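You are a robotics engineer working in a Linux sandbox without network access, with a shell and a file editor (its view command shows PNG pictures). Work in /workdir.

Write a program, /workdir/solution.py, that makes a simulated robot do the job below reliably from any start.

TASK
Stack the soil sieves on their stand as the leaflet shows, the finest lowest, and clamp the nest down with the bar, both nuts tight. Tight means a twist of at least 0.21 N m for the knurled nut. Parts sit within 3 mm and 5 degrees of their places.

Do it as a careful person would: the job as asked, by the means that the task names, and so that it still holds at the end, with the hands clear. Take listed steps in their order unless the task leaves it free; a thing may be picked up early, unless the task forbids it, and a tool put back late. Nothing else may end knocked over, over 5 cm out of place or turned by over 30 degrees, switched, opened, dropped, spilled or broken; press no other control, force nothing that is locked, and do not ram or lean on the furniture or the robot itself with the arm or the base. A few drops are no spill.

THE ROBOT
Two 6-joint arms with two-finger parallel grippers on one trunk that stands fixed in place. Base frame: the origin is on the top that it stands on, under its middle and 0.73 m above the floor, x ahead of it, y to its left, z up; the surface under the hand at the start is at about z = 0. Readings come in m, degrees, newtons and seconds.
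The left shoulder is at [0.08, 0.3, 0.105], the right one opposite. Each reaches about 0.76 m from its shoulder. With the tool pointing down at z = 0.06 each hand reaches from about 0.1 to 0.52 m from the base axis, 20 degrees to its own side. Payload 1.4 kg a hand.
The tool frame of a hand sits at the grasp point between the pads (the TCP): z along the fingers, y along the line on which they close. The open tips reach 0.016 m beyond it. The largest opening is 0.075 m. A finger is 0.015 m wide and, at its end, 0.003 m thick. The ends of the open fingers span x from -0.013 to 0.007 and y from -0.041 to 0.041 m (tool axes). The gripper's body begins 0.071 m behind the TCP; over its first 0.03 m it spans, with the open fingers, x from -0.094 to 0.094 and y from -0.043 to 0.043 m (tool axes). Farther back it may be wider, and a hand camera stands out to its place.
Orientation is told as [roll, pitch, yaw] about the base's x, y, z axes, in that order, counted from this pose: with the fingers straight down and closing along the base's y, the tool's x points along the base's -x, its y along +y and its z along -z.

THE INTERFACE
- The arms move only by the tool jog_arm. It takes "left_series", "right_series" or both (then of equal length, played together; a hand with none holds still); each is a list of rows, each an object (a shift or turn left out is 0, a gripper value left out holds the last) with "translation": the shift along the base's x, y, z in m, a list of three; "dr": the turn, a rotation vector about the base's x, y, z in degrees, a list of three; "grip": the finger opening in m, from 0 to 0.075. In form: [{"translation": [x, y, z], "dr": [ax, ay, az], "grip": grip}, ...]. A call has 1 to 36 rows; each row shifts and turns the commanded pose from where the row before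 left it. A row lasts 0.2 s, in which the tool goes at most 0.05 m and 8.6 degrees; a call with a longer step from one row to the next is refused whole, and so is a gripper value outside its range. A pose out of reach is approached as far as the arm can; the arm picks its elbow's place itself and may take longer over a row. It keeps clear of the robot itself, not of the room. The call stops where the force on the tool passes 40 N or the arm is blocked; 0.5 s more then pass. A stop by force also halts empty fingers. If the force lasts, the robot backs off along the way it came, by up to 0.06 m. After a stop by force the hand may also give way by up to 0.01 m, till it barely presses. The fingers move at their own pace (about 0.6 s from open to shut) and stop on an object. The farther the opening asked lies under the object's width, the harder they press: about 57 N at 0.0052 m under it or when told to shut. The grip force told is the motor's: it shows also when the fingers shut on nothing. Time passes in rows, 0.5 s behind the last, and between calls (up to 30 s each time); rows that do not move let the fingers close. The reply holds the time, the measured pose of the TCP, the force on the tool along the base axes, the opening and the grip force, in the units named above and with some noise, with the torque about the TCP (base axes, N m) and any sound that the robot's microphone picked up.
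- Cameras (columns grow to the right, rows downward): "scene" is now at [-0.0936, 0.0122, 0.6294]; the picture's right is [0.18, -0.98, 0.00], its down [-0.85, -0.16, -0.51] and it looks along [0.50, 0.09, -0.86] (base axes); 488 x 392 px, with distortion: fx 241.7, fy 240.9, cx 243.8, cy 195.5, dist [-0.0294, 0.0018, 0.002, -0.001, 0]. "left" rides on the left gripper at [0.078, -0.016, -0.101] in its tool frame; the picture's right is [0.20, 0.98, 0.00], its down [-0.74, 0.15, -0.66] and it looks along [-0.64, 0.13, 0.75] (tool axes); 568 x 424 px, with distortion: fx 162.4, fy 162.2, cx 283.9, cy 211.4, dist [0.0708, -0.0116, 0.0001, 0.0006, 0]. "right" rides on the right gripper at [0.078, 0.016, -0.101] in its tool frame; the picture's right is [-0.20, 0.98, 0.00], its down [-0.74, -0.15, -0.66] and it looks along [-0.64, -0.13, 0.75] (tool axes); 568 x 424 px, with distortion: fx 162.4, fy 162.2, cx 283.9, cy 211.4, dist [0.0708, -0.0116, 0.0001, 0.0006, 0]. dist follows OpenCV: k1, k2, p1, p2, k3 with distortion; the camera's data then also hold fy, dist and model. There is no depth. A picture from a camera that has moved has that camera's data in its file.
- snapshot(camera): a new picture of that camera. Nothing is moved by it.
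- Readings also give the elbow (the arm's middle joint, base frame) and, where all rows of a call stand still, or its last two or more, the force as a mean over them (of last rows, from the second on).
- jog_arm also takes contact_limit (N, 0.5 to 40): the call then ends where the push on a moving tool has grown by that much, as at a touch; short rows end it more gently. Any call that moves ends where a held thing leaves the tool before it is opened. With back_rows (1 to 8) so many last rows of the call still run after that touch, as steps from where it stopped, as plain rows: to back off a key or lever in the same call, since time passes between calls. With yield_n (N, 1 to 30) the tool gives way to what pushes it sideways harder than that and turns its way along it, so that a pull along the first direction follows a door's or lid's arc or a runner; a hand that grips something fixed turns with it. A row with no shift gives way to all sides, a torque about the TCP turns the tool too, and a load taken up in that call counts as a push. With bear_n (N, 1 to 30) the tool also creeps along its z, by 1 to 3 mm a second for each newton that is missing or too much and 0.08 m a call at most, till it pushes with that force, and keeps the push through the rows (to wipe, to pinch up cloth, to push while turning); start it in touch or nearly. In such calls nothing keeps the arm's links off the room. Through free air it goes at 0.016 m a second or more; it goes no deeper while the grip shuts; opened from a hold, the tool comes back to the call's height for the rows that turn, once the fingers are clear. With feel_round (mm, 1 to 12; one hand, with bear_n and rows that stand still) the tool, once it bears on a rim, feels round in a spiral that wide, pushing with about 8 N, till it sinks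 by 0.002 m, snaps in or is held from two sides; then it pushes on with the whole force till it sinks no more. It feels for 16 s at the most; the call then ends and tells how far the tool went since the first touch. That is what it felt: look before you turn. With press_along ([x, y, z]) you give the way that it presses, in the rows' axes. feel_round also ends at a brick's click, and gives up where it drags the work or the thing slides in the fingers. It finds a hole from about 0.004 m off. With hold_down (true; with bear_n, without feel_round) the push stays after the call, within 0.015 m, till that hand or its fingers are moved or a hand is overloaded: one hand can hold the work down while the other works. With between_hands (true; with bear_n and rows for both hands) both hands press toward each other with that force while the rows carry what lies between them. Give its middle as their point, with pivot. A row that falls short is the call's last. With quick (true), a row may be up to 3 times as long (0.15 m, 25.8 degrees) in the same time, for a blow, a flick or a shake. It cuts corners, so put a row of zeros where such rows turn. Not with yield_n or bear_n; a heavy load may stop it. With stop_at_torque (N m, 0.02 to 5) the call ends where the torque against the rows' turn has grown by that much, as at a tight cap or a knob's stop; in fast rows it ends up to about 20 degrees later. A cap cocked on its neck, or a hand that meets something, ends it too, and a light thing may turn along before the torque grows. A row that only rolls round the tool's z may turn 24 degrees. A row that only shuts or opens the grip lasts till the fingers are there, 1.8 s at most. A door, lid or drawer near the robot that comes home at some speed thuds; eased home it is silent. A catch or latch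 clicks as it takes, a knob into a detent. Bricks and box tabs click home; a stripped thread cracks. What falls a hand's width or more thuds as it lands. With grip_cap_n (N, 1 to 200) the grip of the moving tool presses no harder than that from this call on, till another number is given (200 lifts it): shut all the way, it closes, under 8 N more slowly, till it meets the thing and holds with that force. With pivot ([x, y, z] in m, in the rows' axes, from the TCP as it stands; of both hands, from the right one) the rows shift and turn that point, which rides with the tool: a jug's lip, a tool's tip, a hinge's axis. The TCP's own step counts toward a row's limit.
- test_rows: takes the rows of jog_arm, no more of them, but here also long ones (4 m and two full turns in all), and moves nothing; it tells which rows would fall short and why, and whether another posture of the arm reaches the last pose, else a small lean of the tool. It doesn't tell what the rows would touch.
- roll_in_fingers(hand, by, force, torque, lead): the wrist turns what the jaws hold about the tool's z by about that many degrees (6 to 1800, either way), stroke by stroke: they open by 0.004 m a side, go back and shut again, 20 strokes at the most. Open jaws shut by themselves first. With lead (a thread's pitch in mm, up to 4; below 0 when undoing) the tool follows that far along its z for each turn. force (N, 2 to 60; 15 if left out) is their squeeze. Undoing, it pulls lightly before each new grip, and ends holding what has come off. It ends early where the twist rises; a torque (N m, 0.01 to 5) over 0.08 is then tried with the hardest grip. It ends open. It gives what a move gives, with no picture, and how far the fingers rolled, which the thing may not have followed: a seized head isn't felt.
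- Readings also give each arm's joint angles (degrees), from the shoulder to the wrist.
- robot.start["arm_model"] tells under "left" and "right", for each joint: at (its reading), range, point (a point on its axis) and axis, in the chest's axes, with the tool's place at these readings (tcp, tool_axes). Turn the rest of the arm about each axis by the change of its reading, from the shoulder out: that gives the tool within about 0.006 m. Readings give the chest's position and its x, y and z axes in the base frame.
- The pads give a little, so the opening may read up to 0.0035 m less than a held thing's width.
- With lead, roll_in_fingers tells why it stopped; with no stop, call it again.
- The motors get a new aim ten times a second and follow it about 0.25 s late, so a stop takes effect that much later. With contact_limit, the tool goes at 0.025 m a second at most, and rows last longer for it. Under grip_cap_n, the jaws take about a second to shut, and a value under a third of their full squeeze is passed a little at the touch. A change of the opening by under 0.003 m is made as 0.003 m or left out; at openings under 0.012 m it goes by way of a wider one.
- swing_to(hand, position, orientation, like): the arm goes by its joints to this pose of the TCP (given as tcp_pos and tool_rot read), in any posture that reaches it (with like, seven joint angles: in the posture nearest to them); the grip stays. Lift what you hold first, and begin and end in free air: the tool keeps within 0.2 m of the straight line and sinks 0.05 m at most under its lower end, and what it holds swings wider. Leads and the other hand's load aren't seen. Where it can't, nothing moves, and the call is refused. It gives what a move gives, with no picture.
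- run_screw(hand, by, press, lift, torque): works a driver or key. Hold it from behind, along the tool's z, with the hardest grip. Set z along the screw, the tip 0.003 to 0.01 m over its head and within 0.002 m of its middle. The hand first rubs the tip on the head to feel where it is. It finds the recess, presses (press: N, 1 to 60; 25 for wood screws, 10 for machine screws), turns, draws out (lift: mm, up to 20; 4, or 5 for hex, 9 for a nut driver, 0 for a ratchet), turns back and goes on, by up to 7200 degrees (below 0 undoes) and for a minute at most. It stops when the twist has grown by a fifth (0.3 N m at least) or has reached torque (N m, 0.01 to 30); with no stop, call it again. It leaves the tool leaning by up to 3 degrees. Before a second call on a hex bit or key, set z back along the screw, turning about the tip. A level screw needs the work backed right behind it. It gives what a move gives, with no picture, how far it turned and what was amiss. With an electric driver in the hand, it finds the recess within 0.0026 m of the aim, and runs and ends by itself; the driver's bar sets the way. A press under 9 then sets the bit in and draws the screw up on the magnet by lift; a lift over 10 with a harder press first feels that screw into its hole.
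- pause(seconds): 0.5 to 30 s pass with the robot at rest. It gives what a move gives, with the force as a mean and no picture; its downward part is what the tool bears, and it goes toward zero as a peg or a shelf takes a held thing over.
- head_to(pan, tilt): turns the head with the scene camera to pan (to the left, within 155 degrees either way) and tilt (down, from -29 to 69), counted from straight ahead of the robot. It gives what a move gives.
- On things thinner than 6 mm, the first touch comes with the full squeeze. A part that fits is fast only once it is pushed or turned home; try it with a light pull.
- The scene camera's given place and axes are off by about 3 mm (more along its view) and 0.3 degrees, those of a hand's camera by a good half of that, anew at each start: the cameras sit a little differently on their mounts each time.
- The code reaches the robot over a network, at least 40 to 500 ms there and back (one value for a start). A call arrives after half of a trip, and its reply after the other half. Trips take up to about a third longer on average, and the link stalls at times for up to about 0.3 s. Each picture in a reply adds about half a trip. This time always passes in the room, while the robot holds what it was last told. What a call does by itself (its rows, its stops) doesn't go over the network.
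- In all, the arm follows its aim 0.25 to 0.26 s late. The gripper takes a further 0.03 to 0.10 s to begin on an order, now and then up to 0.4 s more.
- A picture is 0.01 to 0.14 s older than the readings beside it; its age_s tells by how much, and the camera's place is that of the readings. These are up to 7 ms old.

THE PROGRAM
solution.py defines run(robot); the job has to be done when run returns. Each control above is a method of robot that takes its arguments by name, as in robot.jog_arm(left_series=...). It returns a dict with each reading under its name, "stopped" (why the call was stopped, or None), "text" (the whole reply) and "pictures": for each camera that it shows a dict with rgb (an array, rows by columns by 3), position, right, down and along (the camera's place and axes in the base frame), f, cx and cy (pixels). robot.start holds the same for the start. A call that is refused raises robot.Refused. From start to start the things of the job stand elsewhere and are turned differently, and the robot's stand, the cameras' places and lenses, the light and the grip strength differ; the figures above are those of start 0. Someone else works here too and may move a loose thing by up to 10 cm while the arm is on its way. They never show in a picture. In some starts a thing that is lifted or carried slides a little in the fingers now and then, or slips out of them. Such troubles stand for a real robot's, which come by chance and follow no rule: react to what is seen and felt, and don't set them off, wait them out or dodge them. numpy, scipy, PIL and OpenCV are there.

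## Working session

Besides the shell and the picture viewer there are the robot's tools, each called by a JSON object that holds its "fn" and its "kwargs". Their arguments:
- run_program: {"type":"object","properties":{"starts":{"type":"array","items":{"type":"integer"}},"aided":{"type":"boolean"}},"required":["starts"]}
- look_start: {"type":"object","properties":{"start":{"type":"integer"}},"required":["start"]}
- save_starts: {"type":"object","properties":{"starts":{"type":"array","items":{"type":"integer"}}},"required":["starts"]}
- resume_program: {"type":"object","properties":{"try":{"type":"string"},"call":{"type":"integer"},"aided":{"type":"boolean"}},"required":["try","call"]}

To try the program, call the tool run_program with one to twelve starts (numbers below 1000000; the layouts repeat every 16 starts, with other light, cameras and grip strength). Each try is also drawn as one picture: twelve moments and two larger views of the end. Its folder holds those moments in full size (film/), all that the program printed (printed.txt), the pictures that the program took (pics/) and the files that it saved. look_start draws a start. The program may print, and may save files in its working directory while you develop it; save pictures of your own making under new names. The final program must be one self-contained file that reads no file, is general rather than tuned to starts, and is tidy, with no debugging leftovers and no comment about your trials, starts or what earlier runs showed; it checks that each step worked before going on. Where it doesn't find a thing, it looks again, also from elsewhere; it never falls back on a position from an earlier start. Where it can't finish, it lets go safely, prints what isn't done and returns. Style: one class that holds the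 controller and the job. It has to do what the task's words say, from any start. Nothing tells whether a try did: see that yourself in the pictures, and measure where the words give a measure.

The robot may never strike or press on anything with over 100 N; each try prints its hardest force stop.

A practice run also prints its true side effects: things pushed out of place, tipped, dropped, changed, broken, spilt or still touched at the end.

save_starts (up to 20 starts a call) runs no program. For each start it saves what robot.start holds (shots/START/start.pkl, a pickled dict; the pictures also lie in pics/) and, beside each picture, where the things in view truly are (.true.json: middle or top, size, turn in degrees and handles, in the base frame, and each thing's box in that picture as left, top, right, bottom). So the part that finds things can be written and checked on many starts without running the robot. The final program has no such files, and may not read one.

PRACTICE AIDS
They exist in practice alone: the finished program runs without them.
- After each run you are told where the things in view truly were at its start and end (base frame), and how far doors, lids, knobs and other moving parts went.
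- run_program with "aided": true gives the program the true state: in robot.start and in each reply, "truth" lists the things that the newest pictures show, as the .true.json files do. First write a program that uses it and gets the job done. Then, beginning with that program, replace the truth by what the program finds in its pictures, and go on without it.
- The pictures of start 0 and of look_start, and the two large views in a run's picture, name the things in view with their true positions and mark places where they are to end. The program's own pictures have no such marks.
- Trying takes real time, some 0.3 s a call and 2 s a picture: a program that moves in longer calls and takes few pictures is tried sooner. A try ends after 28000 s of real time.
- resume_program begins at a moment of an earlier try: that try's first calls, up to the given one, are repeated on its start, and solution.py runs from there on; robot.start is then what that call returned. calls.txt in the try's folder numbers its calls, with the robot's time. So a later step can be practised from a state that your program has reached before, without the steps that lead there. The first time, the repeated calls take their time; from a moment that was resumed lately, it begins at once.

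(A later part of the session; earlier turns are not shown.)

```bash
cd /workdir; cat src/a_model.py
```

```text
"""Stacks the soil sieves on their stand and clamps the nest with the bar and the two nuts.

Things are found by matching drawings of them with the pictures. Each sighting feeds a Kalman filter
that holds the places of the things and the errors of the arms' readings. Lengths are in metres and
angles in degrees; a pose is a 4 x 4 matrix, and most helpers also take whole stacks of poses.
"""
from itertools import product
from types import SimpleNamespace as Rec

import cv2
import numpy as np
from numpy.linalg import inv, norm
from scipy.sparse.csgraph import dijkstra
from scipy.spatial.transform import Rotation

# ---------------------------------------------------------------------------------------- geometry

X, Y, Z = range(3)


def shift(x=0.0, y=0.0, z=0.0):
    offset = np.stack(np.broadcast_arrays(x, y, z), -1)
    pose = np.zeros(offset.shape[:-1] + (4, 4)) + np.eye(4)
    pose[..., :3, 3] = offset
    return pose


def turn(axis, degrees):
    angle, i, j = np.radians(degrees), (axis + 1) % 3, (axis + 2) % 3
    pose = np.zeros(np.shape(angle) + (4, 4)) + np.eye(4)
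    pose[..., i, i] = pose[..., j, j] = np.cos(angle)
    pose[..., j, i], pose[..., i, j] = np.sin(angle), -np.sin(angle)
    return pose


def frame(position, rotation):
    pose = shift(*position)
    pose[:3, :3] = rotation.as_matrix()
    return pose


def carry(pose, points):
    return np.asarray(points) @ np.swapaxes(pose[..., :3, :3], -1, -2) + pose[..., None, :3, 3]


def gap(pose, origin):
    """The shift and the rotation vector (in radians) that lead from origin to pose."""
    return np.r_[pose[:3, 3] - origin[:3, 3], Rotation.from_matrix(pose[:3, :3] @ origin[:3, :3].T).as_rotvec()]


def stepped(pose, step):
    """The pose after a step as gap tells it."""
    return frame(pose[:3, 3] + step[:3], Rotation.from_rotvec(step[3:]) * Rotation.from_matrix(pose[:3, :3]))


def between(start, end, count):
    return np.array([stepped(start, gap(end, start) * share) for share in np.linspace(0, 1, count + 1)])


def spread(metres, degrees):
    """The covariance of a pose that is uncertain by so much."""
    return np.diag([metres ** 2] * 3 + [np.radians(degrees) ** 2] * 3)


def heading(pose):
    return np.degrees(np.arctan2(pose[..., 1, 0], pose[..., 0, 0]))


def lean(pose):
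    return np.degrees(np.arccos(np.clip(pose[..., 2, 2], -1, 1)))


# ----------------------------------------------------------------------------------------- the arms

SIDE = {'left': 1, 'right': -1}
LOWEST = np.array([-148, -88, 2, -88, -88, -118])
HIGHEST = np.array([148, 118, 175, 88, 88, 118])
DOWN = turn(Y, 180)
WRIST_TO_TCP = shift(.044, 0, .1663)


def shoulder(hand):
    return np.array([.06, .3 * SIDE[hand], .105])


def links(hand, q):
    """The poses of upper arm, forearm, wrist and tool at the joint angles q."""
    upper = shift(*shoulder(hand)) @ turn(Z, q[..., 0]) @ shift(x=.02) @ turn(Y, q[..., 1])
    fore = upper @ shift(z=.264) @ turn(Y, q[..., 2] - 90)
    wrist = fore @ shift(.245, 0, .06) @ turn(Y, q[..., 3] - 90)
    return upper, fore, wrist, wrist @ shift(z=-.074) @ turn(X, q[..., 4]) @ turn(Z, q[..., 5]) @ DOWN @ WRIST_TO_TCP


def forward(hand, q):
    return links(hand, q)[-1]


def backward(hand, tool):
    """The joint angles for a pose of the tool; they are NaN where it is out of reach."""
    x, y, z = np.moveaxis((tool @ inv(WRIST_TO_TCP))[..., :3, 3] - shoulder(hand), -1, 0)
    yaw = np.arctan2(y, x)
    wrist = turn(Z, -np.degrees(yaw)) @ tool @ DOWN
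    pitch = np.arctan2(wrist[..., 0, 2], wrist[..., 2, 2])
    out, up = np.hypot(x, y) - .02 + .074 * np.sin(pitch), z + .074 * np.cos(pitch)
    span, upper, fore = np.hypot(out, up), .264, np.hypot(.245, .06)
    with np.errstate(invalid='ignore'):
        lift = np.arctan2(out, up) - np.arccos((upper ** 2 + span ** 2 - fore ** 2) / (2 * upper * span))
        bend = np.arccos((span ** 2 - upper ** 2 - fore ** 2) / (2 * upper * fore)) + np.arctan2(.06, .245)
    swing, roll = np.arcsin(np.clip(-wrist[..., 1, 2], -1, 1)), np.arctan2(wrist[..., 1, 0], wrist[..., 1, 1])
    return np.degrees(np.stack([yaw, lift, bend, pitch - lift - bend + np.pi, swing, roll], -1))


def leeway(q):
    """How far the joints stay from their limits and from the stretched arm."""
    return np.nan_to_num(np.minimum(np.minimum(q - LOWEST, HIGHEST - q).min(-1), q[..., 2] - 22), nan=-99)


def weight_on(q):
    """The relative torque that gravity puts on each joint."""
    upper, fore, wrist = np.moveaxis(np.radians(np.cumsum(q[..., 1:4], -1) - [0, 104, 180]), -1, 0)
    swing = np.radians(q[..., 4])
    hand = -np.sin(wrist) * (.3 + .7 * np.cos(swing))
    return np.stack([0 * hand, np.sin(upper) + .7 * np.cos(fore) + .3 * hand, np.cos(fore) + .4 * hand, hand,
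                     -np.sin(swing) * np.cos(wrist), 0 * hand], -1)


def pointing(azimuth, tilt):
    """The tool leaning so that its fingers point towards azimuth; they close along a level line."""
    return turn(Z, azimuth) @ turn(Y, -np.asarray(tilt)) @ DOWN


def beads(*strings):
    """Spheres (x, y, z, radius), from strings of them given by the first, the last and their number."""
    return np.vstack([np.linspace(*string) for string in strings])


ARM_SPHERES = (beads(((0, 0, .03, .05), (0, 0, .264, .05), 5)),
               beads(((.04, 0, .06, .045), (.245, 0, .06, .045), 5)),
               beads(((.02, 0, -.04, .035), (.075, 0, -.074, .035), 2), ((-.015, 0, -.074, .03), (.04, 0, -.074, .035), 2)))
HAND_SPHERES = beads(*[((-.002, y, z, .013), (-.085, y, z, .013), 6) for y in (-.029, 0, .029) for z in (-.061, -.077)],
                     ((-.044, 0, -.105, .032), (-.044, 0, -.17, .035), 3), ((-.01, 0, -.12, .015), (.06, 0, -.115, .015), 4))
FINGER_SPHERES = beads(((.004, .001, .009, .004), (.001, .011, -.04, .011), 6),
                       ((-.004, .001, .012, .004), (-.024, .003, -.017, .006), 4),
                       ((-.016, .007, -.03, .009), (-.05, .01, -.045, .011), 3),
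                       ((-.038, .006, -.03, .007), (-.084, .011, -.055, .011), 4))
FINGER_SECTIONS = ((.012, .003, .008, -.004), (.016, .003, -.002, -.005), (-.015, .0075, .009, -.028),
                   (-.056, .026, .009, -.095), (-.07, .026, .01, -.097))


def hand_spheres(hand, opening):
    """The fingers' spheres and those of the rest of the hand, in the tool's frame."""
    finger = FINGER_SPHERES + [0, opening / 2, 0, 0]
    return np.vstack([finger, finger * [1, -1, 1, 1]]), np.vstack([HAND_SPHERES, [.088, -.018 * SIDE[hand], -.11, .023]])


def arm_spheres(hand, q):
    return np.concatenate([placed_spheres(*pair) for pair in zip(links(hand, q), ARM_SPHERES)], -2)


def placed_spheres(pose, spheres):
    centres = carry(pose, spheres[:, :3])
    return np.concatenate([centres, np.broadcast_to(spheres[:, 3:], centres.shape[:-1] + (1,))], -1)


# --------------------------------------------------------------------------------------- the things

PLATE_TOP, ROD_OFFSET, ROD_TOP = .0167, .078, .191
RIM_RADIUS, SPIGOT, BAR_HEIGHT, NUT_HEIGHT = .05, .007, .016, .02
SIEVES = ('blue', 'green', 'yellow', 'red')

# Red, green and blue as they look where the table is 140, 140, 140; the fourth number marks bare metal.
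TABLE, BLACK, STEEL, MESH = np.array([(140, 140, 140, 0), (50, 50, 50, 0), (158, 158, 153, 1), (122, 118, 113, 0)])
PLATE, WHITE, PAPER, CARD = np.array([(197, 189, 178, 0), (215, 208, 200, 0), (250, 246, 245, 0), (125, 95, 65, 0)])
PAINT = dict(zip(SIEVES, np.array([(50, 76, 145, 0), (48, 110, 66, 0), (196, 165, 45, 0), (175, 56, 50, 0)])))


def lathe(profile, colours, x=0.0):
    """The faces of a round body with a profile of (radius, height) corners."""
    return [('wall' if a[0] == b[0] else 'disc', (x, 0.0), a, b, colour) for a, b, colour in zip(profile, profile[1:], colours)]


def block(low, high, colour):
    return [('box', (0.0, 0.0), low, high, colour)]


def raised(faces, x, y, z):
    """The same faces at another place."""
    return [(kind, xy, tuple(np.add(a, (x, y, z))), tuple(np.add(b, (x, y, z))), colour) if kind == 'box' else
            (kind, (xy[0] + x, xy[1] + y), (a[0], a[1] + z), (b[0], b[1] + z), colour)
            for kind, xy, a, b, colour in faces]


def post(radius, bottom, top, x=0.0):
    return shift(x, 0, (bottom + top) / 2), np.array([radius, (top - bottom) / 2])


def slab(low, high):
    return shift(*np.add(low, high) / 2), np.subtract(high, low) / 2


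def catalogue():
    """For each kind of thing the faces that it shows, the solids that it fills and the turns to seek it in."""
    def kind(faces, solids, yaws=(0,), rest=np.eye(4)):
        return Rec(faces=faces, solids=solids, yaws=list(yaws), rest=rest)

    spigot = [(.0469, 0), (.0469, SPIGOT), (RIM_RADIUS, SPIGOT)]
    stand = block((-.1, -.068, .001), (.1, .068, PLATE_TOP), PLATE)
    stand += lathe([(.0535, PLATE_TOP), (.0535, .025), (.057, .025), (.057, PLATE_TOP)], [BLACK * 1.2] * 3)
    bar = block((-.096, -.019, 0), (.096, .019, BAR_HEIGHT), STEEL)
    bar += lathe([(.0125, BAR_HEIGHT + 1e-5), (0, BAR_HEIGHT + 1e-5)], [STEEL * .5])
    for x in (-ROD_OFFSET, ROD_OFFSET):
        stand += lathe([(.004, .022), (.004, ROD_TOP), (0, ROD_TOP)], [STEEL] * 2, x)
        bar += lathe([(.0049, BAR_HEIGHT + 1e-5), (0, BAR_HEIGHT + 1e-5)], [BLACK], x)
    sieve = spigot + [(RIM_RADIUS, .035), (.0474, .035), (.0474, .01), (.0433, .01), (0, .01)]
    return dict(
        {name: kind(lathe(sieve, [.6 * paint, .6 * paint, paint, paint, paint, .5 * paint, MESH]), [post(RIM_RADIUS, 0, .035)])
         for name, paint in PAINT.items()},
        stand=kind(stand, [slab((-.1, -.068, 0), (.1, .068, PLATE_TOP)), post(.057, 0, .025),
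                           post(.004, 0, ROD_TOP, -ROD_OFFSET), post(.004, 0, ROD_TOP, ROD_OFFSET)], range(0, 180, 12)),
        pan=kind(lathe([(RIM_RADIUS, 0), (RIM_RADIUS, .03), (.0475, .03), (.0475, .0035), (0, .0035)],
                       [.95 * WHITE, WHITE, 1.05 * WHITE, .86 * WHITE]), [post(RIM_RADIUS, 0, .03)]),
        lid=kind(lathe(spigot + [(RIM_RADIUS, .011), (.0105, .011), (.0105, .033), (0, .033)],
                       [.6 * WHITE, .6 * WHITE, .9 * WHITE, WHITE, BLACK, BLACK]), [post(RIM_RADIUS, 0, .011), post(.0105, .011, .033)]),
        bar=kind(bar, [slab((-.096, -.019, 0), (.096, .019, BAR_HEIGHT))], range(0, 180, 6)),
        nut=kind(lathe([(.01, 0), (.01, .006), (.016, .006), (.016, NUT_HEIGHT), (.004, NUT_HEIGHT), (0, NUT_HEIGHT)],
                       [.9 * BLACK] * 4 + [.2 * BLACK]), [post(.016, 0, NUT_HEIGHT)]),
        leaflet=kind(block((0, -.21, 0), (.002, .21, .305), PAPER),
                     [(turn(Y, 30) @ shift(z=.153), np.array([.003, .21, .153])), slab((.13, -.21, 0), (.19, .21, .24))], (-6, 0, 6), turn(Y, 30)),
        packet=kind(block((-.055, -.08, 0), (.055, .06, .05), WHITE) + block((-.055, .06, 0), (.055, .08, .05), CARD),
                    [slab((-.055, -.08, 0), (.055, .08, .05))], range(0, 360, 20)))


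KINDS = catalogue()

# For each part: where the TCP grips it (off its middle, above its foot), the fingers' opening, the height of
# its seat on the stand, and how far it sinks into that seat.
HANDLING = {name: Rec(aside=.0488, height=.031, opening=.026, seat=PLATE_TOP + .023 + .028 * i, depth=SPIGOT)
            for i, name in enumerate(SIEVES)}
HANDLING.update(pan=Rec(aside=.0488, height=.027, opening=.026, seat=PLATE_TOP, depth=.0085),
                lid=Rec(aside=0, height=.0295, opening=.044, seat=PLATE_TOP + .135, depth=SPIGOT),
                bar=Rec(aside=0, height=.0185, opening=.06, seat=PLATE_TOP + .146, depth=ROD_TOP - PLATE_TOP - .146),
                nut=Rec(aside=0, height=.0195, opening=.052, seat=ROD_TOP, depth=0))
TABLE_TOP = slab((-1, -1, -.1), (1, 1, 0))
FIXTURES = [slab((.745, -1, 0), (1, 1, 1)), post(.06, 0, .06), (turn(Y, -12) @ shift(z=.35), np.array([.045, .35]))]
FIXTURES += [(shift(*shoulder(hand)[:2]) @ pose, size) for hand in SIDE
             for pose, size in (slab((-.035, -.1, 0), (.035, .1, .01)), post(.05, 0, .1))]


def distance(spheres, solids):
    """The least distance between spheres and solids, which are cylinders or boxes with their half sizes."""
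    least = np.full(spheres.shape[:-2], 1.0)
    for pose, size in solids:
        local = abs((spheres[..., :3] - pose[:3, 3]) @ pose[:3, :3])
        if len(size) == 2:
            local = np.stack([np.hypot(local[..., 0], local[..., 1]), local[..., 2]], -1)
        excess = local - size
        signed = norm(np.maximum(excess, 0), axis=-1) + np.minimum(excess.max(-1), 0)
        least = np.minimum(least, (signed - spheres[..., 3]).min(-1))
    return least


def cover(solids):
    """Small spheres over the top and the bottom of solids."""
    spheres = []
    for pose, size in solids:
        half = size[[0, -2]]
        points = np.array(list(product(*[np.linspace(-h, h, int(h / .009) + 2) for h in half], (-size[-1], size[-1]))))
        if len(size) == 2:
            points[:, :2] *= (abs(points[:, :2]).max(1) / np.maximum(norm(points[:, :2], axis=1), 1e-9))[:, None]
        spheres.append(np.c_[carry(pose, points), np.zeros(len(points))])
    return np.vstack(spheres)
```

```bash
cd /workdir; cat src/b_vision.py
```

```text
# ------------------------------------------------------------------------------------------- vision

def view_of(picture):
    rgb = picture['rgb'].astype(np.float32)
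    axes = Rotation.from_matrix(np.array([picture['right'], picture['down'], picture['along']]).T)
    return Rec(pose=frame(picture['position'], axes), dist=np.array(picture['dist'], float),
               lens=np.array([[picture['f'], 0, picture['cx']], [0, picture['fy'], picture['cy']], [0, 0, 1]]),
               fine=cv2.GaussianBlur(rgb, (0, 0), .6), soft=cv2.GaussianBlur(rgb, (0, 0), 1.3),
               hidden=np.zeros(rgb.shape[:2], np.uint8))


def project(view, points):
    depth = np.maximum(points[..., 2], 1e-3)
    x, y = points[..., 0] / depth, points[..., 1] / depth
    r = np.minimum(x * x + y * y, 5)
    k1, k2, p1, p2, k3 = view.dist
    return np.stack([view.lens[0, 0] * (x * k + 2 * p1 * x * y + p2 * (r + 2 * x * x)) + view.lens[0, 2],
                     view.lens[1, 1] * (y * k + p1 * (r + 2 * y * y) + 2 * p2 * x * y) + view.lens[1, 2]], -1)


def rays(view, pixels):
    flat = cv2.undistortPointsIter(pixels.reshape(-1, 1, 2), view.lens, view.dist, None, None, (3, 20, 1e-9))[:, 0]
    return np.c_[flat, np.ones(len(flat))]


def sample(image, pixels):
    pixels = pixels.astype(np.float32)
    return cv2.remap(image, pixels[..., 0], pixels[..., 1], cv2.INTER_LINEAR, borderMode=cv2.BORDER_REPLICATE)


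def in_sight(view, points):
    """Which of these points lie in the picture and not behind the robot."""
    pixels, size = project(view, points), np.array(view.hidden.shape[::-1])
    column, row = np.moveaxis(np.clip(pixels, 0, size - 1).astype(int), -1, 0)
    return (pixels > 3).all(-1) & (pixels < size - 4).all(-1) & (points[..., 2] > .01) & (view.hidden[row, column] == 0)


def hide(view, corners):
    """Marks the part of the picture that a convex piece of the robot covers."""
    outline = cv2.convexHull(np.clip(project(view, corners), -4000, 4000).round().astype(np.int32))
    cv2.fillConvexPoly(view.hidden, outline, 1)
    cv2.polylines(view.hidden, [outline], True, 1, 7)


def cast(bodies, directions):
    """For rays from the camera: how far they go, and the colour, the face and whether it is bare metal."""
    count = len(directions)
    seen = Rec(depth=np.full(count, 9.), colour=np.zeros((count, 3)) + TABLE[:3],
               face=np.full(count, -1), metal=np.zeros(count, bool))

    def hit(depth, valid, colour, shade, face):
        valid = valid & (depth > 0) & (depth < seen.depth)
        if valid.any():
            seen.depth[valid], seen.face[valid], seen.metal[valid] = depth[valid], face, colour[3] > 0
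            seen.colour[valid] = shade * colour[:3]

    number = 0
    with np.errstate(all='ignore'):
        for faces, pose in bodies:
            eye, way = inv(pose)[:3, 3], directions @ pose[:3, :3]
            level = (way[:, :2] ** 2).sum(1)
            for kind, xy, a, b, colour in faces:
                number += 3
                off = eye[:2] - xy
                if kind == 'disc':
                    depth = (a[1] - eye[2]) / way[:, 2]
                    radius = np.hypot(*(off + depth[:, None] * way[:, :2]).T)
                    hit(depth, (radius - a[0]) * (radius - b[0]) <= 0, colour, 1, number)
                elif kind == 'wall':
                    along = way[:, :2] @ off
                    root = np.sqrt(along ** 2 - level * (off @ off - a[0] ** 2))
                    for side, depth in enumerate([(-along - root) / level, (root - along) / level]):
                        height = eye[2] + depth * way[:, 2]
                        hit(depth, (height - a[1]) * (height - b[1]) <= 0, colour, (.85, .7)[side], number + side)
                else:
                    low, high = (a - eye) / way, (b - eye) / way
                    entries = np.minimum(low, high)
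                    depth = entries.max(1)
                    for axis, shade in enumerate((.78, .78, 1)):
                        hit(depth, (depth < np.maximum(low, high).min(1)) & (entries[:, axis] == depth), colour, shade, number + axis)
    return seen


def edge_points(faces, eye, pitch):
    """Points on the edges and silhouettes of faces, about pitch radians apart, and the edges' directions."""
    points, ways, circles = [], [], set()

    def count(length, place, least):
        return int(np.clip(length / (pitch * norm(place - eye)), least, 120))

    def line(a, b):
        a, b = np.array(a, float), np.array(b, float)
        n = count(norm(b - a), (a + b) / 2, 1)
        points.append(a + (np.arange(n)[:, None] + .5) / n * (b - a))
        ways.append(np.tile((b - a) / norm(b - a), (n, 1)))

    for kind, xy, a, b, _ in faces:
        if kind == 'box':
            for corner, axis in product(product(*zip(a, b)), range(3)):
                if corner[axis] == a[axis]:
                    line(corner, np.where(np.arange(3) == axis, b, corner))
            continue
        for radius, height in (a, b):
            if radius > 0 and (xy, radius, height) not in circles:
                circles.add((xy, radius, height))
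                t = np.linspace(0, 2 * np.pi, count(2 * np.pi * radius, np.array([*xy, height]), 10), endpoint=False)
                points.append(np.c_[radius * np.cos(t), radius * np.sin(t), 0 * t] + [*xy, height])
                ways.append(np.c_[-np.sin(t), np.cos(t), 0 * t])
        if kind == 'wall':
            off = eye[:2] - xy
            for t in np.arctan2(off[1], off[0]) + np.arccos(min(1, a[0] / norm(off))) * np.array([-1, 1]):
                foot = xy + a[0] * np.array([np.cos(t), np.sin(t)])
                line([*foot, a[1]], [*foot, b[1]])
    return np.vstack(points), np.vstack(ways)


def outline(view, faces, pose, others, spacing=3):
    """The edges that the picture should show of a thing, each with the change of colour across it."""
    points, ways = edge_points(faces, inv(pose)[:3, 3], spacing / view.lens[0, 0])
    shown = in_sight(view, carry(pose, points))
    if shown.sum() < 8:
        return None
    points, ways = points[shown], ways[shown]
    places = carry(pose, points)
    pixels, ranges = project(view, places), norm(places, axis=1)
    normals = (project(view, carry(pose, points + 1e-4 * ways)) - pixels) @ [[0, 1], [-1, 0]]
    normals /= np.maximum(norm(normals, axis=1), 1e-12)[:, None]
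    seen = cast([(faces, pose), *others],
                np.vstack([places / ranges[:, None], rays(view, np.vstack([pixels + .6 * normals, pixels - .6 * normals]))]))
    on, ahead, behind = np.arange(3 * len(points)).reshape(3, -1)
    change = seen.colour[ahead] - seen.colour[behind]
    chroma = change - change.mean(1, keepdims=True)
    coloured = norm(chroma, axis=1) > 45
    metal = (seen.metal[ahead] | seen.metal[behind]) & (norm(change, axis=1) < 120) & ~coloured
    keep = (seen.depth[on] > ranges - .0006) & (seen.face[ahead] != seen.face[behind]) & (metal | (norm(change, axis=1) > 20))
    if keep.sum() < 8:
        return None
    change[coloured], change[metal] = (chroma + .5 * (change - chroma))[coloured], 23
    contrast = norm(change[keep], axis=1)
    return Rec(points=points[keep], pixels=pixels[keep], normals=normals[keep], metal=metal[keep],
               change=change[keep] / contrast[:, None], weight=np.clip(contrast / 80, .3, 1))


def nearest_edges(view, edges, reach):
    """How many pixels off each expected edge the picture has one, and how sure that is."""
    offsets = np.arange(-reach - 1, reach + 1.01, .25)
    profile = (sample(view.fine, edges.pixels[:, None] + offsets[:, None] * edges.normals[:, None]) * edges.change[:, None]).sum(2)
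    slope, offsets = profile[:, 4:] - profile[:, :-4], offsets[3:-3]
    slope = np.where(edges.metal[:, None], abs(slope), slope)
    before, here, after = slope[:, :-2], slope[:, 1:-1], slope[:, 2:]
    merit = ((here >= after) & (here > before)) * np.clip(here, 0, 30) * np.exp(-.5 * (offsets / (.6 * reach)) ** 2)
    best = np.arange(len(merit)), merit.argmax(1)
    offset = offsets[best[1]] + .125 * (before - after)[best] / np.minimum((before - 2 * here + after)[best], -1e-6)
    sure = np.clip((here[best] - 3) / 12, 0, 1) * (merit[best] > 0)
    return np.where(sure > 0, offset, 0), sure


def refine(view, faces, pose, guess, covariance, others):
    """Draws a pose onto the nearest edges of the picture."""
    prior = inv(covariance)
    for reach in (3, 2, 1.5):
        edges = outline(view, faces, pose, others)
        if edges is None:
            return None
        offset, sure = nearest_edges(view, edges, reach)
        goal = edges.pixels + offset[:, None] * edges.normals
        for _ in range(4):
            places = carry(pose, edges.points)
            pixels = project(view, places)
            miss = ((goal - pixels) * edges.normals).sum(1)
            slope = ((project(view, places + 1e-5 * np.eye(3)[:, None]) - pixels) * edges.normals).sum(2).T / 1e-5
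            slope = np.c_[slope, np.cross(places - pose[:3, 3], slope)]
            weight = 2 * sure * edges.weight / (1 + (miss / (.3 * reach)) ** 2)
            information = slope.T @ (slope * weight[:, None])
            pose = stepped(pose, np.linalg.solve(information + prior, slope.T @ (weight * miss) - prior @ gap(pose, guess)))
    return Rec(pose=pose, information=information, surprise=gap(pose, guess) @ prior @ gap(pose, guess),
               score=np.average(sure * np.exp(-miss ** 2), weights=edges.weight), evidence=edges.weight.sum())


def fit(view, faces, guess, covariance, others=()):
    """The pose before the camera in which the faces best match the picture, or None if they are out of sight."""
    edges = outline(view, faces, guess, others, 5)
    if edges is None:
        return None
    random, root = np.random.default_rng(0), np.linalg.cholesky(covariance)
    few = random.permutation(len(edges.points))[:160]
    arms, across, weight = edges.points[few] @ guess[:3, :3].T, 1.5 * edges.normals[few], edges.weight[few]

    def merit(draws):
        steps = draws @ root.T
        turned = arms @ Rotation.from_rotvec(steps[:, 3:]).as_matrix().transpose(0, 2, 1)
        pixels = project(view, turned + (guess[:3, 3] + steps[:, :3])[:, None])
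        slope = ((sample(view.soft, pixels + across) - sample(view.soft, pixels - across)) * edges.change[few]).sum(2)
        slope = np.where(edges.metal[few], .6 * abs(slope), slope)
        return np.tanh(slope / (40 * weight)) @ weight / weight.sum() - .003 * (draws ** 2).sum(1)

    draws = np.vstack([np.zeros(6), 1.1 * random.normal(size=(1200, 6))])
    draws = draws[np.argsort(-merit(draws))[:20]]
    for scale in (.5, .35, .25, .18, .12, .08, .05):
        nearby = draws[:, None] + scale * random.normal(size=(len(draws), 25, 6)) * (np.arange(25) > 0)[:, None]
        draws = nearby[np.arange(len(draws)), merit(nearby.reshape(-1, 6)).reshape(len(draws), -1).argmax(1)]
    fits = [refine(view, faces, stepped(guess, root @ draw), guess, covariance, others)
            for draw in draws[np.argsort(-merit(draws))[[0, 3]]]]
    return max(filter(None, fits), key=lambda found: found.score - .003 * found.surprise, default=None)


CELL = .003
GRID = np.stack(np.meshgrid(np.arange(-.05, .85, CELL), np.arange(-.95, .95, CELL), 0, indexing='ij'), -1)[:, :, 0]
VIVID = 2.5 * np.eye(3) - .5


def top_view(view, eye, known):
    """The picture laid onto the table top, as its difference from the bare table, with the known things left out."""
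    points = carry(inv(eye), GRID)
    image, valid = sample(view.fine, project(view, points)), in_sight(view, points) & (GRID[..., 0] < .74)
    coarse = points[1::3, 1::3]
    taken = (cast(known, coarse.reshape(-1, 3)).face >= 0).reshape(coarse.shape[:2]).astype(np.uint8)
    valid &= cv2.resize(cv2.dilate(taken, np.ones((2, 2))), valid.shape[::-1]) == 0
    small, usable = image[::4, ::4], (valid & (abs(GRID[..., 1]) < .7))[::4, ::4]
    if usable.sum() < 30:
        return Rec(image=0 * image, valid=0 * valid)
    table = overall = np.median(small[usable], 0) + 1
    for tolerance, blur in ((.15, 12), (.1, 8), (.07, 6)):
        bare = (usable * np.exp(-((small / table - 1) ** 2).mean(2) / tolerance ** 2)).astype(np.float32)[..., None]
        table = ((cv2.GaussianBlur(small * bare, (0, 0), blur) + 1e-3 * overall)
                 / (cv2.GaussianBlur(bare, (0, 0), blur)[..., None] + 1e-3))
    return Rec(image=(image / cv2.resize(table, valid.shape[::-1]) - 1) @ VIVID * valid[..., None], valid=valid)


def spot(top, eye, kind, low, high):
    """The places between the corners low and high that look most like a thing: (merit, x, y, yaw), best first."""
    half = int(max(norm(pose[:2, 3]) + norm(size[:-1]) for pose, size in kind.solids) / CELL) + 14
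    tile = int(np.clip(eye[2, 3] * .2 / CELL, 10, 40)) * (1 if len(kind.yaws) == 1 else 2)
    pad = half + tile
    image = cv2.copyMakeBorder(top.image.astype(np.float32), *[pad] * 4, cv2.BORDER_CONSTANT)
    power, valid = (image ** 2).sum(2), np.pad(top.valid, pad).astype(np.float32)
    window = GRID[:2 * half + 1, :2 * half + 1] - GRID[half, half]
    first, last = ((np.clip([low, high], (0, -.75), (.72, .75)) - GRID[0, 0, :2]) / CELL).astype(int)
    found = []
    for i, j in product(range(first[0], last[0], tile), range(first[1], last[1], tile)):
        area = np.s_[i + tile:i + 2 * pad, j + tile:j + 2 * pad]
        if power[area].sum() < 1:
            continue
        middle = GRID[0, 0] + CELL * np.array([i + tile // 2, j + tile // 2, 0])
        directions = carry(inv(eye), window + middle).reshape(-1, 3)
        for yaw in kind.yaws:
            seen = cast([(kind.faces, inv(eye) @ shift(*middle) @ turn(Z, yaw) @ kind.rest)], directions)
            body = (seen.face >= 0).reshape(window.shape[:2]).astype(np.float32)
            shadow = .3 * cv2.GaussianBlur(body, (0, 0), 3) * (1 - body)
            model = (seen.colour.reshape(window.shape) / TABLE[:3] - 1) @ VIVID - shadow[..., None]
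            mask = cv2.dilate(body, cv2.getStructuringElement(cv2.MORPH_ELLIPSE, (9, 9)))
            model = cv2.GaussianBlur(model.astype(np.float32), (0, 0), .8) * mask[..., None]
            energy = (model ** 2).sum(2)
            shared, there, expected = (cv2.matchTemplate(a[area], b, cv2.TM_CCORR) for a, b in
                                       ((image, model), (power, mask), (valid, energy)))
            merit = 2 * shared / (there + .7 * expected + .3 * energy.sum() + 1e-6)
            for _ in range(2):
                cell = np.unravel_index(merit.argmax(), merit.shape)
                found.append((merit[cell], *(GRID[0, 0, :2] + CELL * np.add((i, j), cell)), yaw))
                cv2.circle(merit, (int(cell[1]), int(cell[0])), 12, 0, -1)
    best = []
    for candidate in sorted(found, reverse=True):
        if len(best) < 4 and all(norm(np.subtract(candidate[1:3], other[1:3])) > .025 for other in best):
            best.append(candidate)
    return best
```

```bash
cd /workdir; cat src/c_control.py
```

```text
# ------------------------------------------------------------------------------ controller and job

# The filter's state starts with 24 numbers for each arm: the offsets of its joints, their play, their sag
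# under gravity and the seat of its camera. Then come the scene camera's seat and each thing's x, y and yaw.
ARM_ERRORS = np.r_[1.3, 1, 2, 2, 3.5, 4.5, [.12] * 3, [.2] * 3, [.6] * 6, [.0017] * 3, [.0035] * 3]
SCENE_ERRORS = np.r_[.003, .003, .005, [.006] * 3]
SLOTS = {'left': np.arange(24), 'right': np.arange(24, 48), 'scene': np.arange(48, 54)}
NAMES = ('leaflet', 'stand', 'packet', 'lid', *SIEVES, 'pan', 'nut 1', 'nut 2', 'bar')
PARKED = np.array([0., -35, 80, 55, 0, 0])
BALL = np.array([way / norm(way) for way in product((-1, 0, 1), repeat=3) if any(way)])


class SieveJob:
    """Drives the robot through the job. A step that goes wrong raises RuntimeError, and is then tried anew."""

    def __init__(self, robot):
        self.robot, self.now = robot, robot.start
        self.random = np.random.default_rng(0)
        self.things = {name: Rec(name=name, kind=KINDS[name.split()[0]], handling=HANDLING.get(name.split()[0]),
                                 slots=54 + 3 * i + np.arange(3), known=False, mounted=False, height=0.0)
                       for i, name in enumerate(NAMES)}
        self.stand = self.things['stand']
        self.covariance = np.diag(np.r_[ARM_ERRORS, ARM_ERRORS, SCENE_ERRORS, np.zeros(3 * len(NAMES))] ** 2)
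        self.state = np.zeros(len(self.covariance))
        self.mounts = {hand: inv(self.reading(hand)) @ view_of(robot.start['pictures'][hand]).pose for hand in SIDE}
        self.last_seen_from = {hand: backward(hand, self.reading(hand)) for hand in SIDE}
        self.loads = dict.fromkeys(SIDE)

    # ------------------------------------------------------------------------------ where things are

    def reading(self, hand):
        return frame(self.now[f'{hand}_tcp_pos'], Rotation.from_euler('xyz', self.now[f'{hand}_tool_rot'], degrees=True)) @ DOWN

    def opening(self, hand):
        return self.now[f'{hand}_gripper_width']

    def joint_errors(self, hand, q, state=None):
        offset, play, sag, _ = (self.state if state is None else state)[SLOTS[hand]].reshape(4, 6)
        return offset + play + sag * weight_on(q)

    def joints(self, hand):
        """The true joint angles."""
        q = backward(hand, self.reading(hand))
        return q + self.joint_errors(hand, q)

    def as_read(self, hand, q):
        return q - self.joint_errors(hand, q - self.joint_errors(hand, q))

    def tool(self, hand):
        return forward(hand, self.joints(hand))

    def mount(self, hand, state=None):
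        return stepped(self.mounts[hand], (self.state if state is None else state)[SLOTS[hand][18:]])

    def eye(self, view, state=None):
        """The true pose of the camera that took a picture."""
        state = self.state if state is None else state
        if view.camera == 'scene':
            return view.pose @ stepped(np.eye(4), state[SLOTS['scene']])
        return forward(view.camera, view.q + self.joint_errors(view.camera, view.q, state)) @ self.mount(view.camera, state)

    def pose(self, thing, state=None):
        x, y, yaw = (self.state if state is None else state)[thing.slots]
        pose = shift(x, y, thing.height) @ turn(Z, yaw) @ thing.kind.rest
        return self.pose(self.stand, state) @ pose if thing.mounted else pose

    def hold(self, hand):
        """The pose of the held part in the tool's frame."""
        return self.mount(hand) @ self.loads[hand].pose

    def assume(self, thing, place, doubt, height=0.0, mounted=False):
        """Takes a thing to lie at (x, y, yaw), on the table or in the stand's frame, give or take doubt."""
        thing.known, thing.height, thing.mounted = True, height, mounted
        self.state[thing.slots] = place
        self.covariance[thing.slots] = self.covariance[:, thing.slots] = 0
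        self.loosen(thing, doubt)

    def loosen(self, thing, doubt):
        turning = np.degrees(doubt / .06) * (len(thing.kind.yaws) > 1)
        self.covariance[thing.slots, thing.slots] += np.square([doubt, doubt, turning])

    def standing(self, but=()):
        return [thing for thing in self.things.values() if thing.known and not any(thing is other for other in but)]

    def nest(self):
        return [thing for thing in self.standing() if thing.mounted]

    # --------------------------------------------------------------------------------------- looking

    def look(self, camera):
        view = view_of(self.robot.snapshot(camera=camera)['pictures'][camera])
        view.camera = camera
        if camera in SIDE:
            view.q = backward(camera, view.pose @ inv(self.mounts[camera]))
            self.forget_play(camera, view.q)
            self.hide_fingers(view)
        to_camera = inv(self.eye(view))
        for hand in SIDE.keys() - {camera}:
            spheres = np.vstack([arm_spheres(hand, self.joints(hand)),
                                 placed_spheres(self.tool(hand), np.vstack(hand_spheres(hand, self.opening(hand))))])
            for *centre, radius in placed_spheres(to_camera, spheres):
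                if centre[2] > 1.5 * radius:
                    hide(view, centre + 1.1 * radius * BALL)
        return view

    def forget_play(self, hand, q):
        """A joint that has moved lies anew within its play."""
        kept, slots = np.exp(-abs(q - self.last_seen_from[hand]) / 8 - .03), SLOTS[hand][6:12]
        self.state[slots] *= kept
        self.covariance[slots] *= kept[:, None]
        self.covariance[:, slots] *= kept
        self.covariance[slots, slots] += (1 - kept ** 2) * ARM_ERRORS[6:12] ** 2
        self.last_seen_from[hand] = q

    def hide_fingers(self, view):
        to_camera, half = inv(self.mount(view.camera)), self.opening(view.camera) / 2
        pieces = [[(x, side * (half + y), z) for z, thickness, *edges in sections for x in edges for y in (0, thickness)]
                  for side in (-1, 1) for sections in (FINGER_SECTIONS[:3], FINGER_SECTIONS[2:])]
        pieces += [product((.01, -.097), (-.045, .045), (-.064, -.09)), product((-.015, -.05), (-.03, .03), (-.09, -.17))]
        for corners in pieces:
            hide(view, carry(to_camera, list(corners)))

    def bodies(self, view, but=()):
        """The faces and the pose before the camera of all that is known."""
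        to_camera = inv(self.eye(view))
        bodies = [(thing.kind.faces, to_camera @ self.pose(thing)) for thing in self.standing(but)]
        return bodies + [(load.thing.kind.faces, to_camera @ self.tool(hand) @ self.hold(hand))
                         for hand, load in self.loads.items() if load and not any(load.thing is other for other in but)]

    def expect(self, view, thing, state):
        """Where a thing should lie before the camera, and how that depends on the state."""
        pose = inv(self.eye(view, state)) @ self.pose(thing, state)
        slopes = np.zeros((6, len(state)))
        for slot in {*SLOTS[view.camera], *thing.slots, *self.stand.slots}:
            nudged = state + 1e-6 * (np.arange(len(state)) == slot)
            slopes[:, slot] = gap(inv(self.eye(view, nudged)) @ self.pose(thing, nudged), pose) / 1e-6
        return pose, slopes

    def sight(self, view, thing):
        """Whether a thing is at its place, or None if the picture can't tell. What is seen goes into the filter."""
        parts = self.nest() if thing is self.stand else []
        faces = thing.kind.faces + [face for part in parts
                                    for face in raised(part.kind.faces, *self.state[part.slots[:2]], part.height)]
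        guess, slopes = self.expect(view, thing, self.state)
        leeway_ = 1.5 * slopes @ self.covariance @ slopes.T + spread(.0008, .4)
        found = fit(view, faces, guess, leeway_, self.bodies(view, [thing, *parts]))
        if found is None or found.evidence < 12:
            return None
        if found.score < .45 or found.surprise > 25:
            return False
        place, size = guess[:3, 3], thing.kind.solids[0][1][:2].max()
        blur = .25 * norm(place) / view.lens[0, 0]
        noise = spread(blur, np.degrees(blur / size))
        noise[:3, :3] += np.outer(place, place) * (blur / size) ** 2
        pull, state = np.linalg.solve(leeway_, gap(found.pose, guess)), self.state
        for _ in range(3):
            guess, slopes = self.expect(view, thing, state)
            news = found.information @ (gap(found.pose, guess) + slopes @ (state - self.state)) + pull
            gain = self.covariance @ slopes.T @ inv(np.eye(6) + found.information @ (noise + slopes @ self.covariance @ slopes.T))
            state = self.state + gain @ news
        covariance = self.covariance - gain @ found.information @ slopes @ self.covariance
        self.state, self.covariance = state, (covariance + covariance.T) / 2
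        return True

    def seek(self, view, thing, reach):
        """Searches a picture for a thing, within reach of where it was last thought to be."""
        eye, near = self.eye(view), self.state[thing.slots[:2]]
        top = top_view(view, eye, self.bodies(view, [thing] + (self.nest() if thing is self.stand else [])))
        state, covariance, before = self.state.copy(), self.covariance.copy(), dict(vars(thing))
        for merit, x, y, yaw in spot(top, eye, thing.kind, near - reach, near + reach):
            if merit > .55:
                if thing is self.stand and before['known']:
                    yaw += 180 * round((state[thing.slots[2]] - yaw) / 180)
                self.assume(thing, (x, y, yaw), .006)
                if self.sight(view, thing):
                    return True
        self.state, self.covariance = state, covariance
        vars(thing).update(before)
        return False

    def review(self, view, reach=.8, but=()):
        """Checks the loose things that a picture shows within reach, and follows those that have been moved."""
        place = self.eye(view)[:3, 3]
        near = [thing for thing in self.standing(but) if not thing.mounted and norm(self.pose(thing)[:3, 3] - place) < reach]
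        for thing in [thing for thing in near if self.sight(view, thing) is False]:
            self.seek(view, thing, .14)

    def viewpoint(self, hand, target, span, unlike=()):
        """Joint angles in free air from which the hand's camera sees a point, as unlike some others as can be."""
        outward = np.degrees(np.arctan2(*(target - shoulder(hand))[1::-1]))
        azimuth, tilt, roll = self.random.uniform((-55, 0, -35), (55, 55, 35), (400, 3)).T
        cameras = pointing(outward + azimuth, tilt) @ turn(Z, roll) @ self.mount(hand)
        askew = self.random.uniform(-.4, .4, (400, 3)) * (1, 1, 0) + (0, 0, 1)
        cameras[:, :3, 3] = target - span * np.einsum('nij,nj->ni', cameras[:, :3, :3], askew)
        q = backward(hand, cameras @ inv(self.mount(hand)))
        q = q[self.leeway(hand, q) > 5]
        room = self.clearance(hand, q)
        if not len(q) or room.max() < .025:
            return None
        novelty = np.min([norm(q - other, axis=1) for other in unlike] + [np.full(len(q), 70)], 0)
        return q[np.argmax(np.minimum(room, .06) * 2000 + novelty)]

    def look_at(self, hand, target, span, unlike=()):
        q = self.viewpoint(hand, np.array(target, float), span, unlike)
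        if q is None:
            return None
        self.travel(hand, q)
        return self.look(hand)

    def find(self, thing):
        """Searches the whole table for a thing: with the scene camera, and then with the hands' cameras."""
        thing.known = False
        for hand in SIDE:
            self.park(hand)
        for pan in (0, 35, -35, 0):
            self.turn_head(pan)
            if self.seek(self.look('scene'), thing, 2):
                return self.turn_head(0)
        for hand in SIDE:
            for x, y in ((.45, .05), (.2, .05), (.55, .3), (.35, .35), (.45, .55), (.25, .55)):
                view = self.look_at(hand, (x, y * SIDE[hand], 0), .33)
                if view and self.seek(view, thing, 2):
                    return self.park(hand)
            self.park(hand)
        raise RuntimeError(f'the {thing.name} is not to be found')

    def turn_head(self, pan):
        if norm(np.subtract(self.now['head pan, tilt'], (pan, 56))) > 1:
            self.now = self.robot.head_to(pan=pan, tilt=56)

    def watch(self, view):
        """Finds how the held part lies in the fingers; tells whether it is still there."""
        load, to_camera = self.loads[view.camera], inv(self.mount(view.camera))
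        axes = np.kron(np.eye(2), to_camera[:3, :3])
        axes[:3, 3:] = np.cross(to_camera[:3, :3].T, load.pose[:3, 3] - to_camera[:3, 3]).T
        slip = axes @ np.diag(np.square([.001, .0007, .001, .015, .03, .015])) @ axes.T
        for scale in (1, 16):
            found = fit(view, load.thing.kind.faces, load.pose, scale * slip, self.bodies(view, [load.thing]))
            if found and found.score > .5:
                load.pose = found.pose
                return True
        return False

    # ---------------------------------------------------------------------------------------- moving

    def leeway(self, hand, q):
        return np.minimum(leeway(self.as_read(hand, q)), leeway(q) + 2)

    def solids(self, touching=()):
        """What stands in the way. Of things that may be touched, only the stand's rods count."""
        solids = []
        for thing in self.standing():
            first = 2 * any(thing is other for other in touching)
            solids += [(self.pose(thing) @ inv(thing.kind.rest) @ pose, size) for pose, size in thing.kind.solids[first:]]
        sides = [self.state[thing.slots[1]] for thing in self.standing()]
        walls = [slab((-1, max([.46] + sides) + .13, 0), (1, 2, 1)), slab((-1, -2, 0), (1, min([-.46] + sides) - .16, 1))]
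        return solids + FIXTURES + walls + ([] if touching else [TABLE_TOP])

    def clearance(self, hand, q, opening=None, load=None, touching=()):
        """The room around the arm at each of the joint angles q. The load is a thing with its pose in the tool's
        frame; it and the fingers may come up to the table and to other things if they are touching these."""
        if load is None and self.loads[hand]:
            load = self.loads[hand].thing, self.hold(hand)
        fingers, body = hand_spheres(hand, self.opening(hand) if opening is None else opening)
        if load:
            fingers = np.vstack([fingers, placed_spheres(load[1], cover(load[0].kind.solids))])
        tool = forward(hand, q)
        body = np.concatenate([placed_spheres(tool, body), arm_spheres(hand, q)[..., 3:, :]], -2)
        other, = SIDE.keys() - {hand}
        other_arm = [(shift(*centre), np.array([.07, .07])) for centre in
                     [*arm_spheres(other, self.joints(other))[4::3, :3], *carry(self.tool(other), [(0, 0, -.04), (0, 0, -.13)])]]
        return np.minimum(distance(body, self.solids() + other_arm),
                          distance(placed_spheres(tool, fingers), self.solids(touching) + other_arm))

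    def route(self, hand, goal, opening):
        """A short and roomy path of joint angles to the goal, over waypoints whose legs are checked as needed."""
        start = self.joints(hand)
        ends = forward(hand, np.array([start, goal]))
        bearing, out, up = np.array(list(product(np.radians(range(0, 360, 30)), (.06, .13), (.005, .05)))).T
        tools = [shift(out * np.cos(bearing), out * np.sin(bearing), up) @ ends[:, None], shift(z=[.02, .05, .1]) @ ends[:, None]]
        mixed = forward(hand, start + self.random.random((250, 1)) * (goal - start))
        mixed = shift(*self.random.uniform((-.15, -.15, 0), (.1, .15, .2), (250, 3)).T) @ mixed
        nodes = backward(hand, np.vstack([mixed] + [some.reshape(-1, 4, 4) for some in tools]))
        nodes = np.vstack([start, goal, nodes[self.leeway(hand, nodes) > 2]])
        room = self.clearance(hand, nodes, opening)
        least = min(.005, room[:2].min() - .002)
        keep = (room > max(least, .008)) | (np.arange(len(nodes)) < 2)
        nodes, room = nodes[keep], room[keep]

        def strain(q, room):
            tipped = lean(forward(hand, q) @ self.hold(hand)) if self.loads[hand] else 0
            return 1 + (np.maximum(.03 - room, 0) / .008) ** 2 + (tipped / 12) ** 2

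        lengths = norm((nodes[:, None] - nodes) * (7, 7, 5, 3, 3, 2), axis=2) / 1000
        costs = lengths * np.sqrt(np.outer(*[strain(nodes, room)] * 2)) + .05
        checked = set()
        for _ in range(300):
            total, previous = dijkstra(costs, indices=0, return_predecessors=True)
            if total[1] > 1e3:
                break
            path = [1]
            while path[0]:
                path.insert(0, previous[path[0]])
            legs = [leg for leg in zip(path, path[1:]) if leg not in checked]
            if not legs:
                return nodes[path]
            for i, j in legs:
                q = np.linspace(nodes[i], nodes[j], int(lengths[i, j] / .012) + 3)
                room = self.clearance(hand, q, opening)
                costs[i, j] = lengths[i, j] * strain(q, room).mean() + .05 if room.min() > least else 1e4
                checked.add((i, j))
        raise RuntimeError(f'no free way for the {hand} hand')

    def jog(self, hand, rows, **options):
        self.now = self.robot.jog_arm(**{f'{hand}_series': rows}, **options)
        return self.now['stopped']

    def rows(self, hand, path):
        """The rows that lead the tool from where it is through a path of true joint angles."""
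        poses = [self.reading(hand), *forward(hand, self.as_read(hand, path))]
        steps = [gap(b, a) for a, b in zip(poses, poses[1:])]
        return [{'translation': step[:3].tolist(), 'dr': np.degrees(step[3:]).tolist()} for step in steps]

    def play(self, hand, rows, **options):
        for first in range(0, len(rows), 36):
            if self.jog(hand, rows[first:first + 36], **options):
                raise RuntimeError(f'the {hand} arm was stopped: {self.now["stopped"]}')

    def travel(self, hand, goal, grip=None):
        """Goes to the true joint angles of the goal, round whatever is in the way."""
        corners = self.route(hand, goal, max(grip or 0, self.opening(hand)))
        fine = np.vstack([np.linspace(a, b, 61)[1:] for a, b in zip(corners, corners[1:])])
        poses = forward(hand, np.vstack([corners[0], fine]))
        steps = np.array([gap(b, a) for a, b in zip(poses, poses[1:])])
        pace = np.clip(.012 + .4 * self.clearance(hand, fine), .012, .035)
        clock = np.cumsum(np.maximum(norm(steps[:, :3], axis=1) / pace, np.degrees(norm(steps[:, 3:], axis=1)) / (200 * pace)))
        ticks = np.linspace(0, clock[-1], int(clock[-1]) + 2)[1:]
        rows = self.rows(hand, np.array([np.interp(ticks, clock, angles) for angles in fine.T]).T)
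        if grip is not None:
            rows[0]['grip'] = grip
        self.play(hand, rows + [{}])

    def park(self, hand):
        if abs(self.joints(hand) - PARKED).max() > 12:
            self.travel(hand, PARKED)

    def line(self, hand, goal, pace=.01):
        """The rows that take the tool straight to a true pose."""
        step = gap(goal, self.tool(hand))
        count = int(max(norm(step[:3]) / pace, np.degrees(norm(step[3:])) / 6)) + 1
        path = backward(hand, between(self.tool(hand), goal, count)[1:])
        if self.leeway(hand, path).min() < -2:
            raise RuntimeError(f'out of the {hand} arm\'s reach')
        return self.rows(hand, path)

    def reach(self, hand, goal, within=.001, tries=3):
        """Goes straight to a true pose, and makes up for what the soft joints leave undone."""
        for _ in range(tries):
            miss = gap(goal, self.tool(hand))
            if max(norm(miss[:3]), .06 * norm(miss[3:])) < within:
                break
            self.play(hand, self.line(hand, goal))

    def touch(self, hand, goal, force=3):
        """Creeps towards a true pose; tells whether something was met on the way."""
        return bool(self.jog(hand, self.line(hand, goal, .002)[:36], contact_limit=force))

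    def grip(self, hand, opening):
        self.jog(hand, [{'grip': float(opening)}])
```

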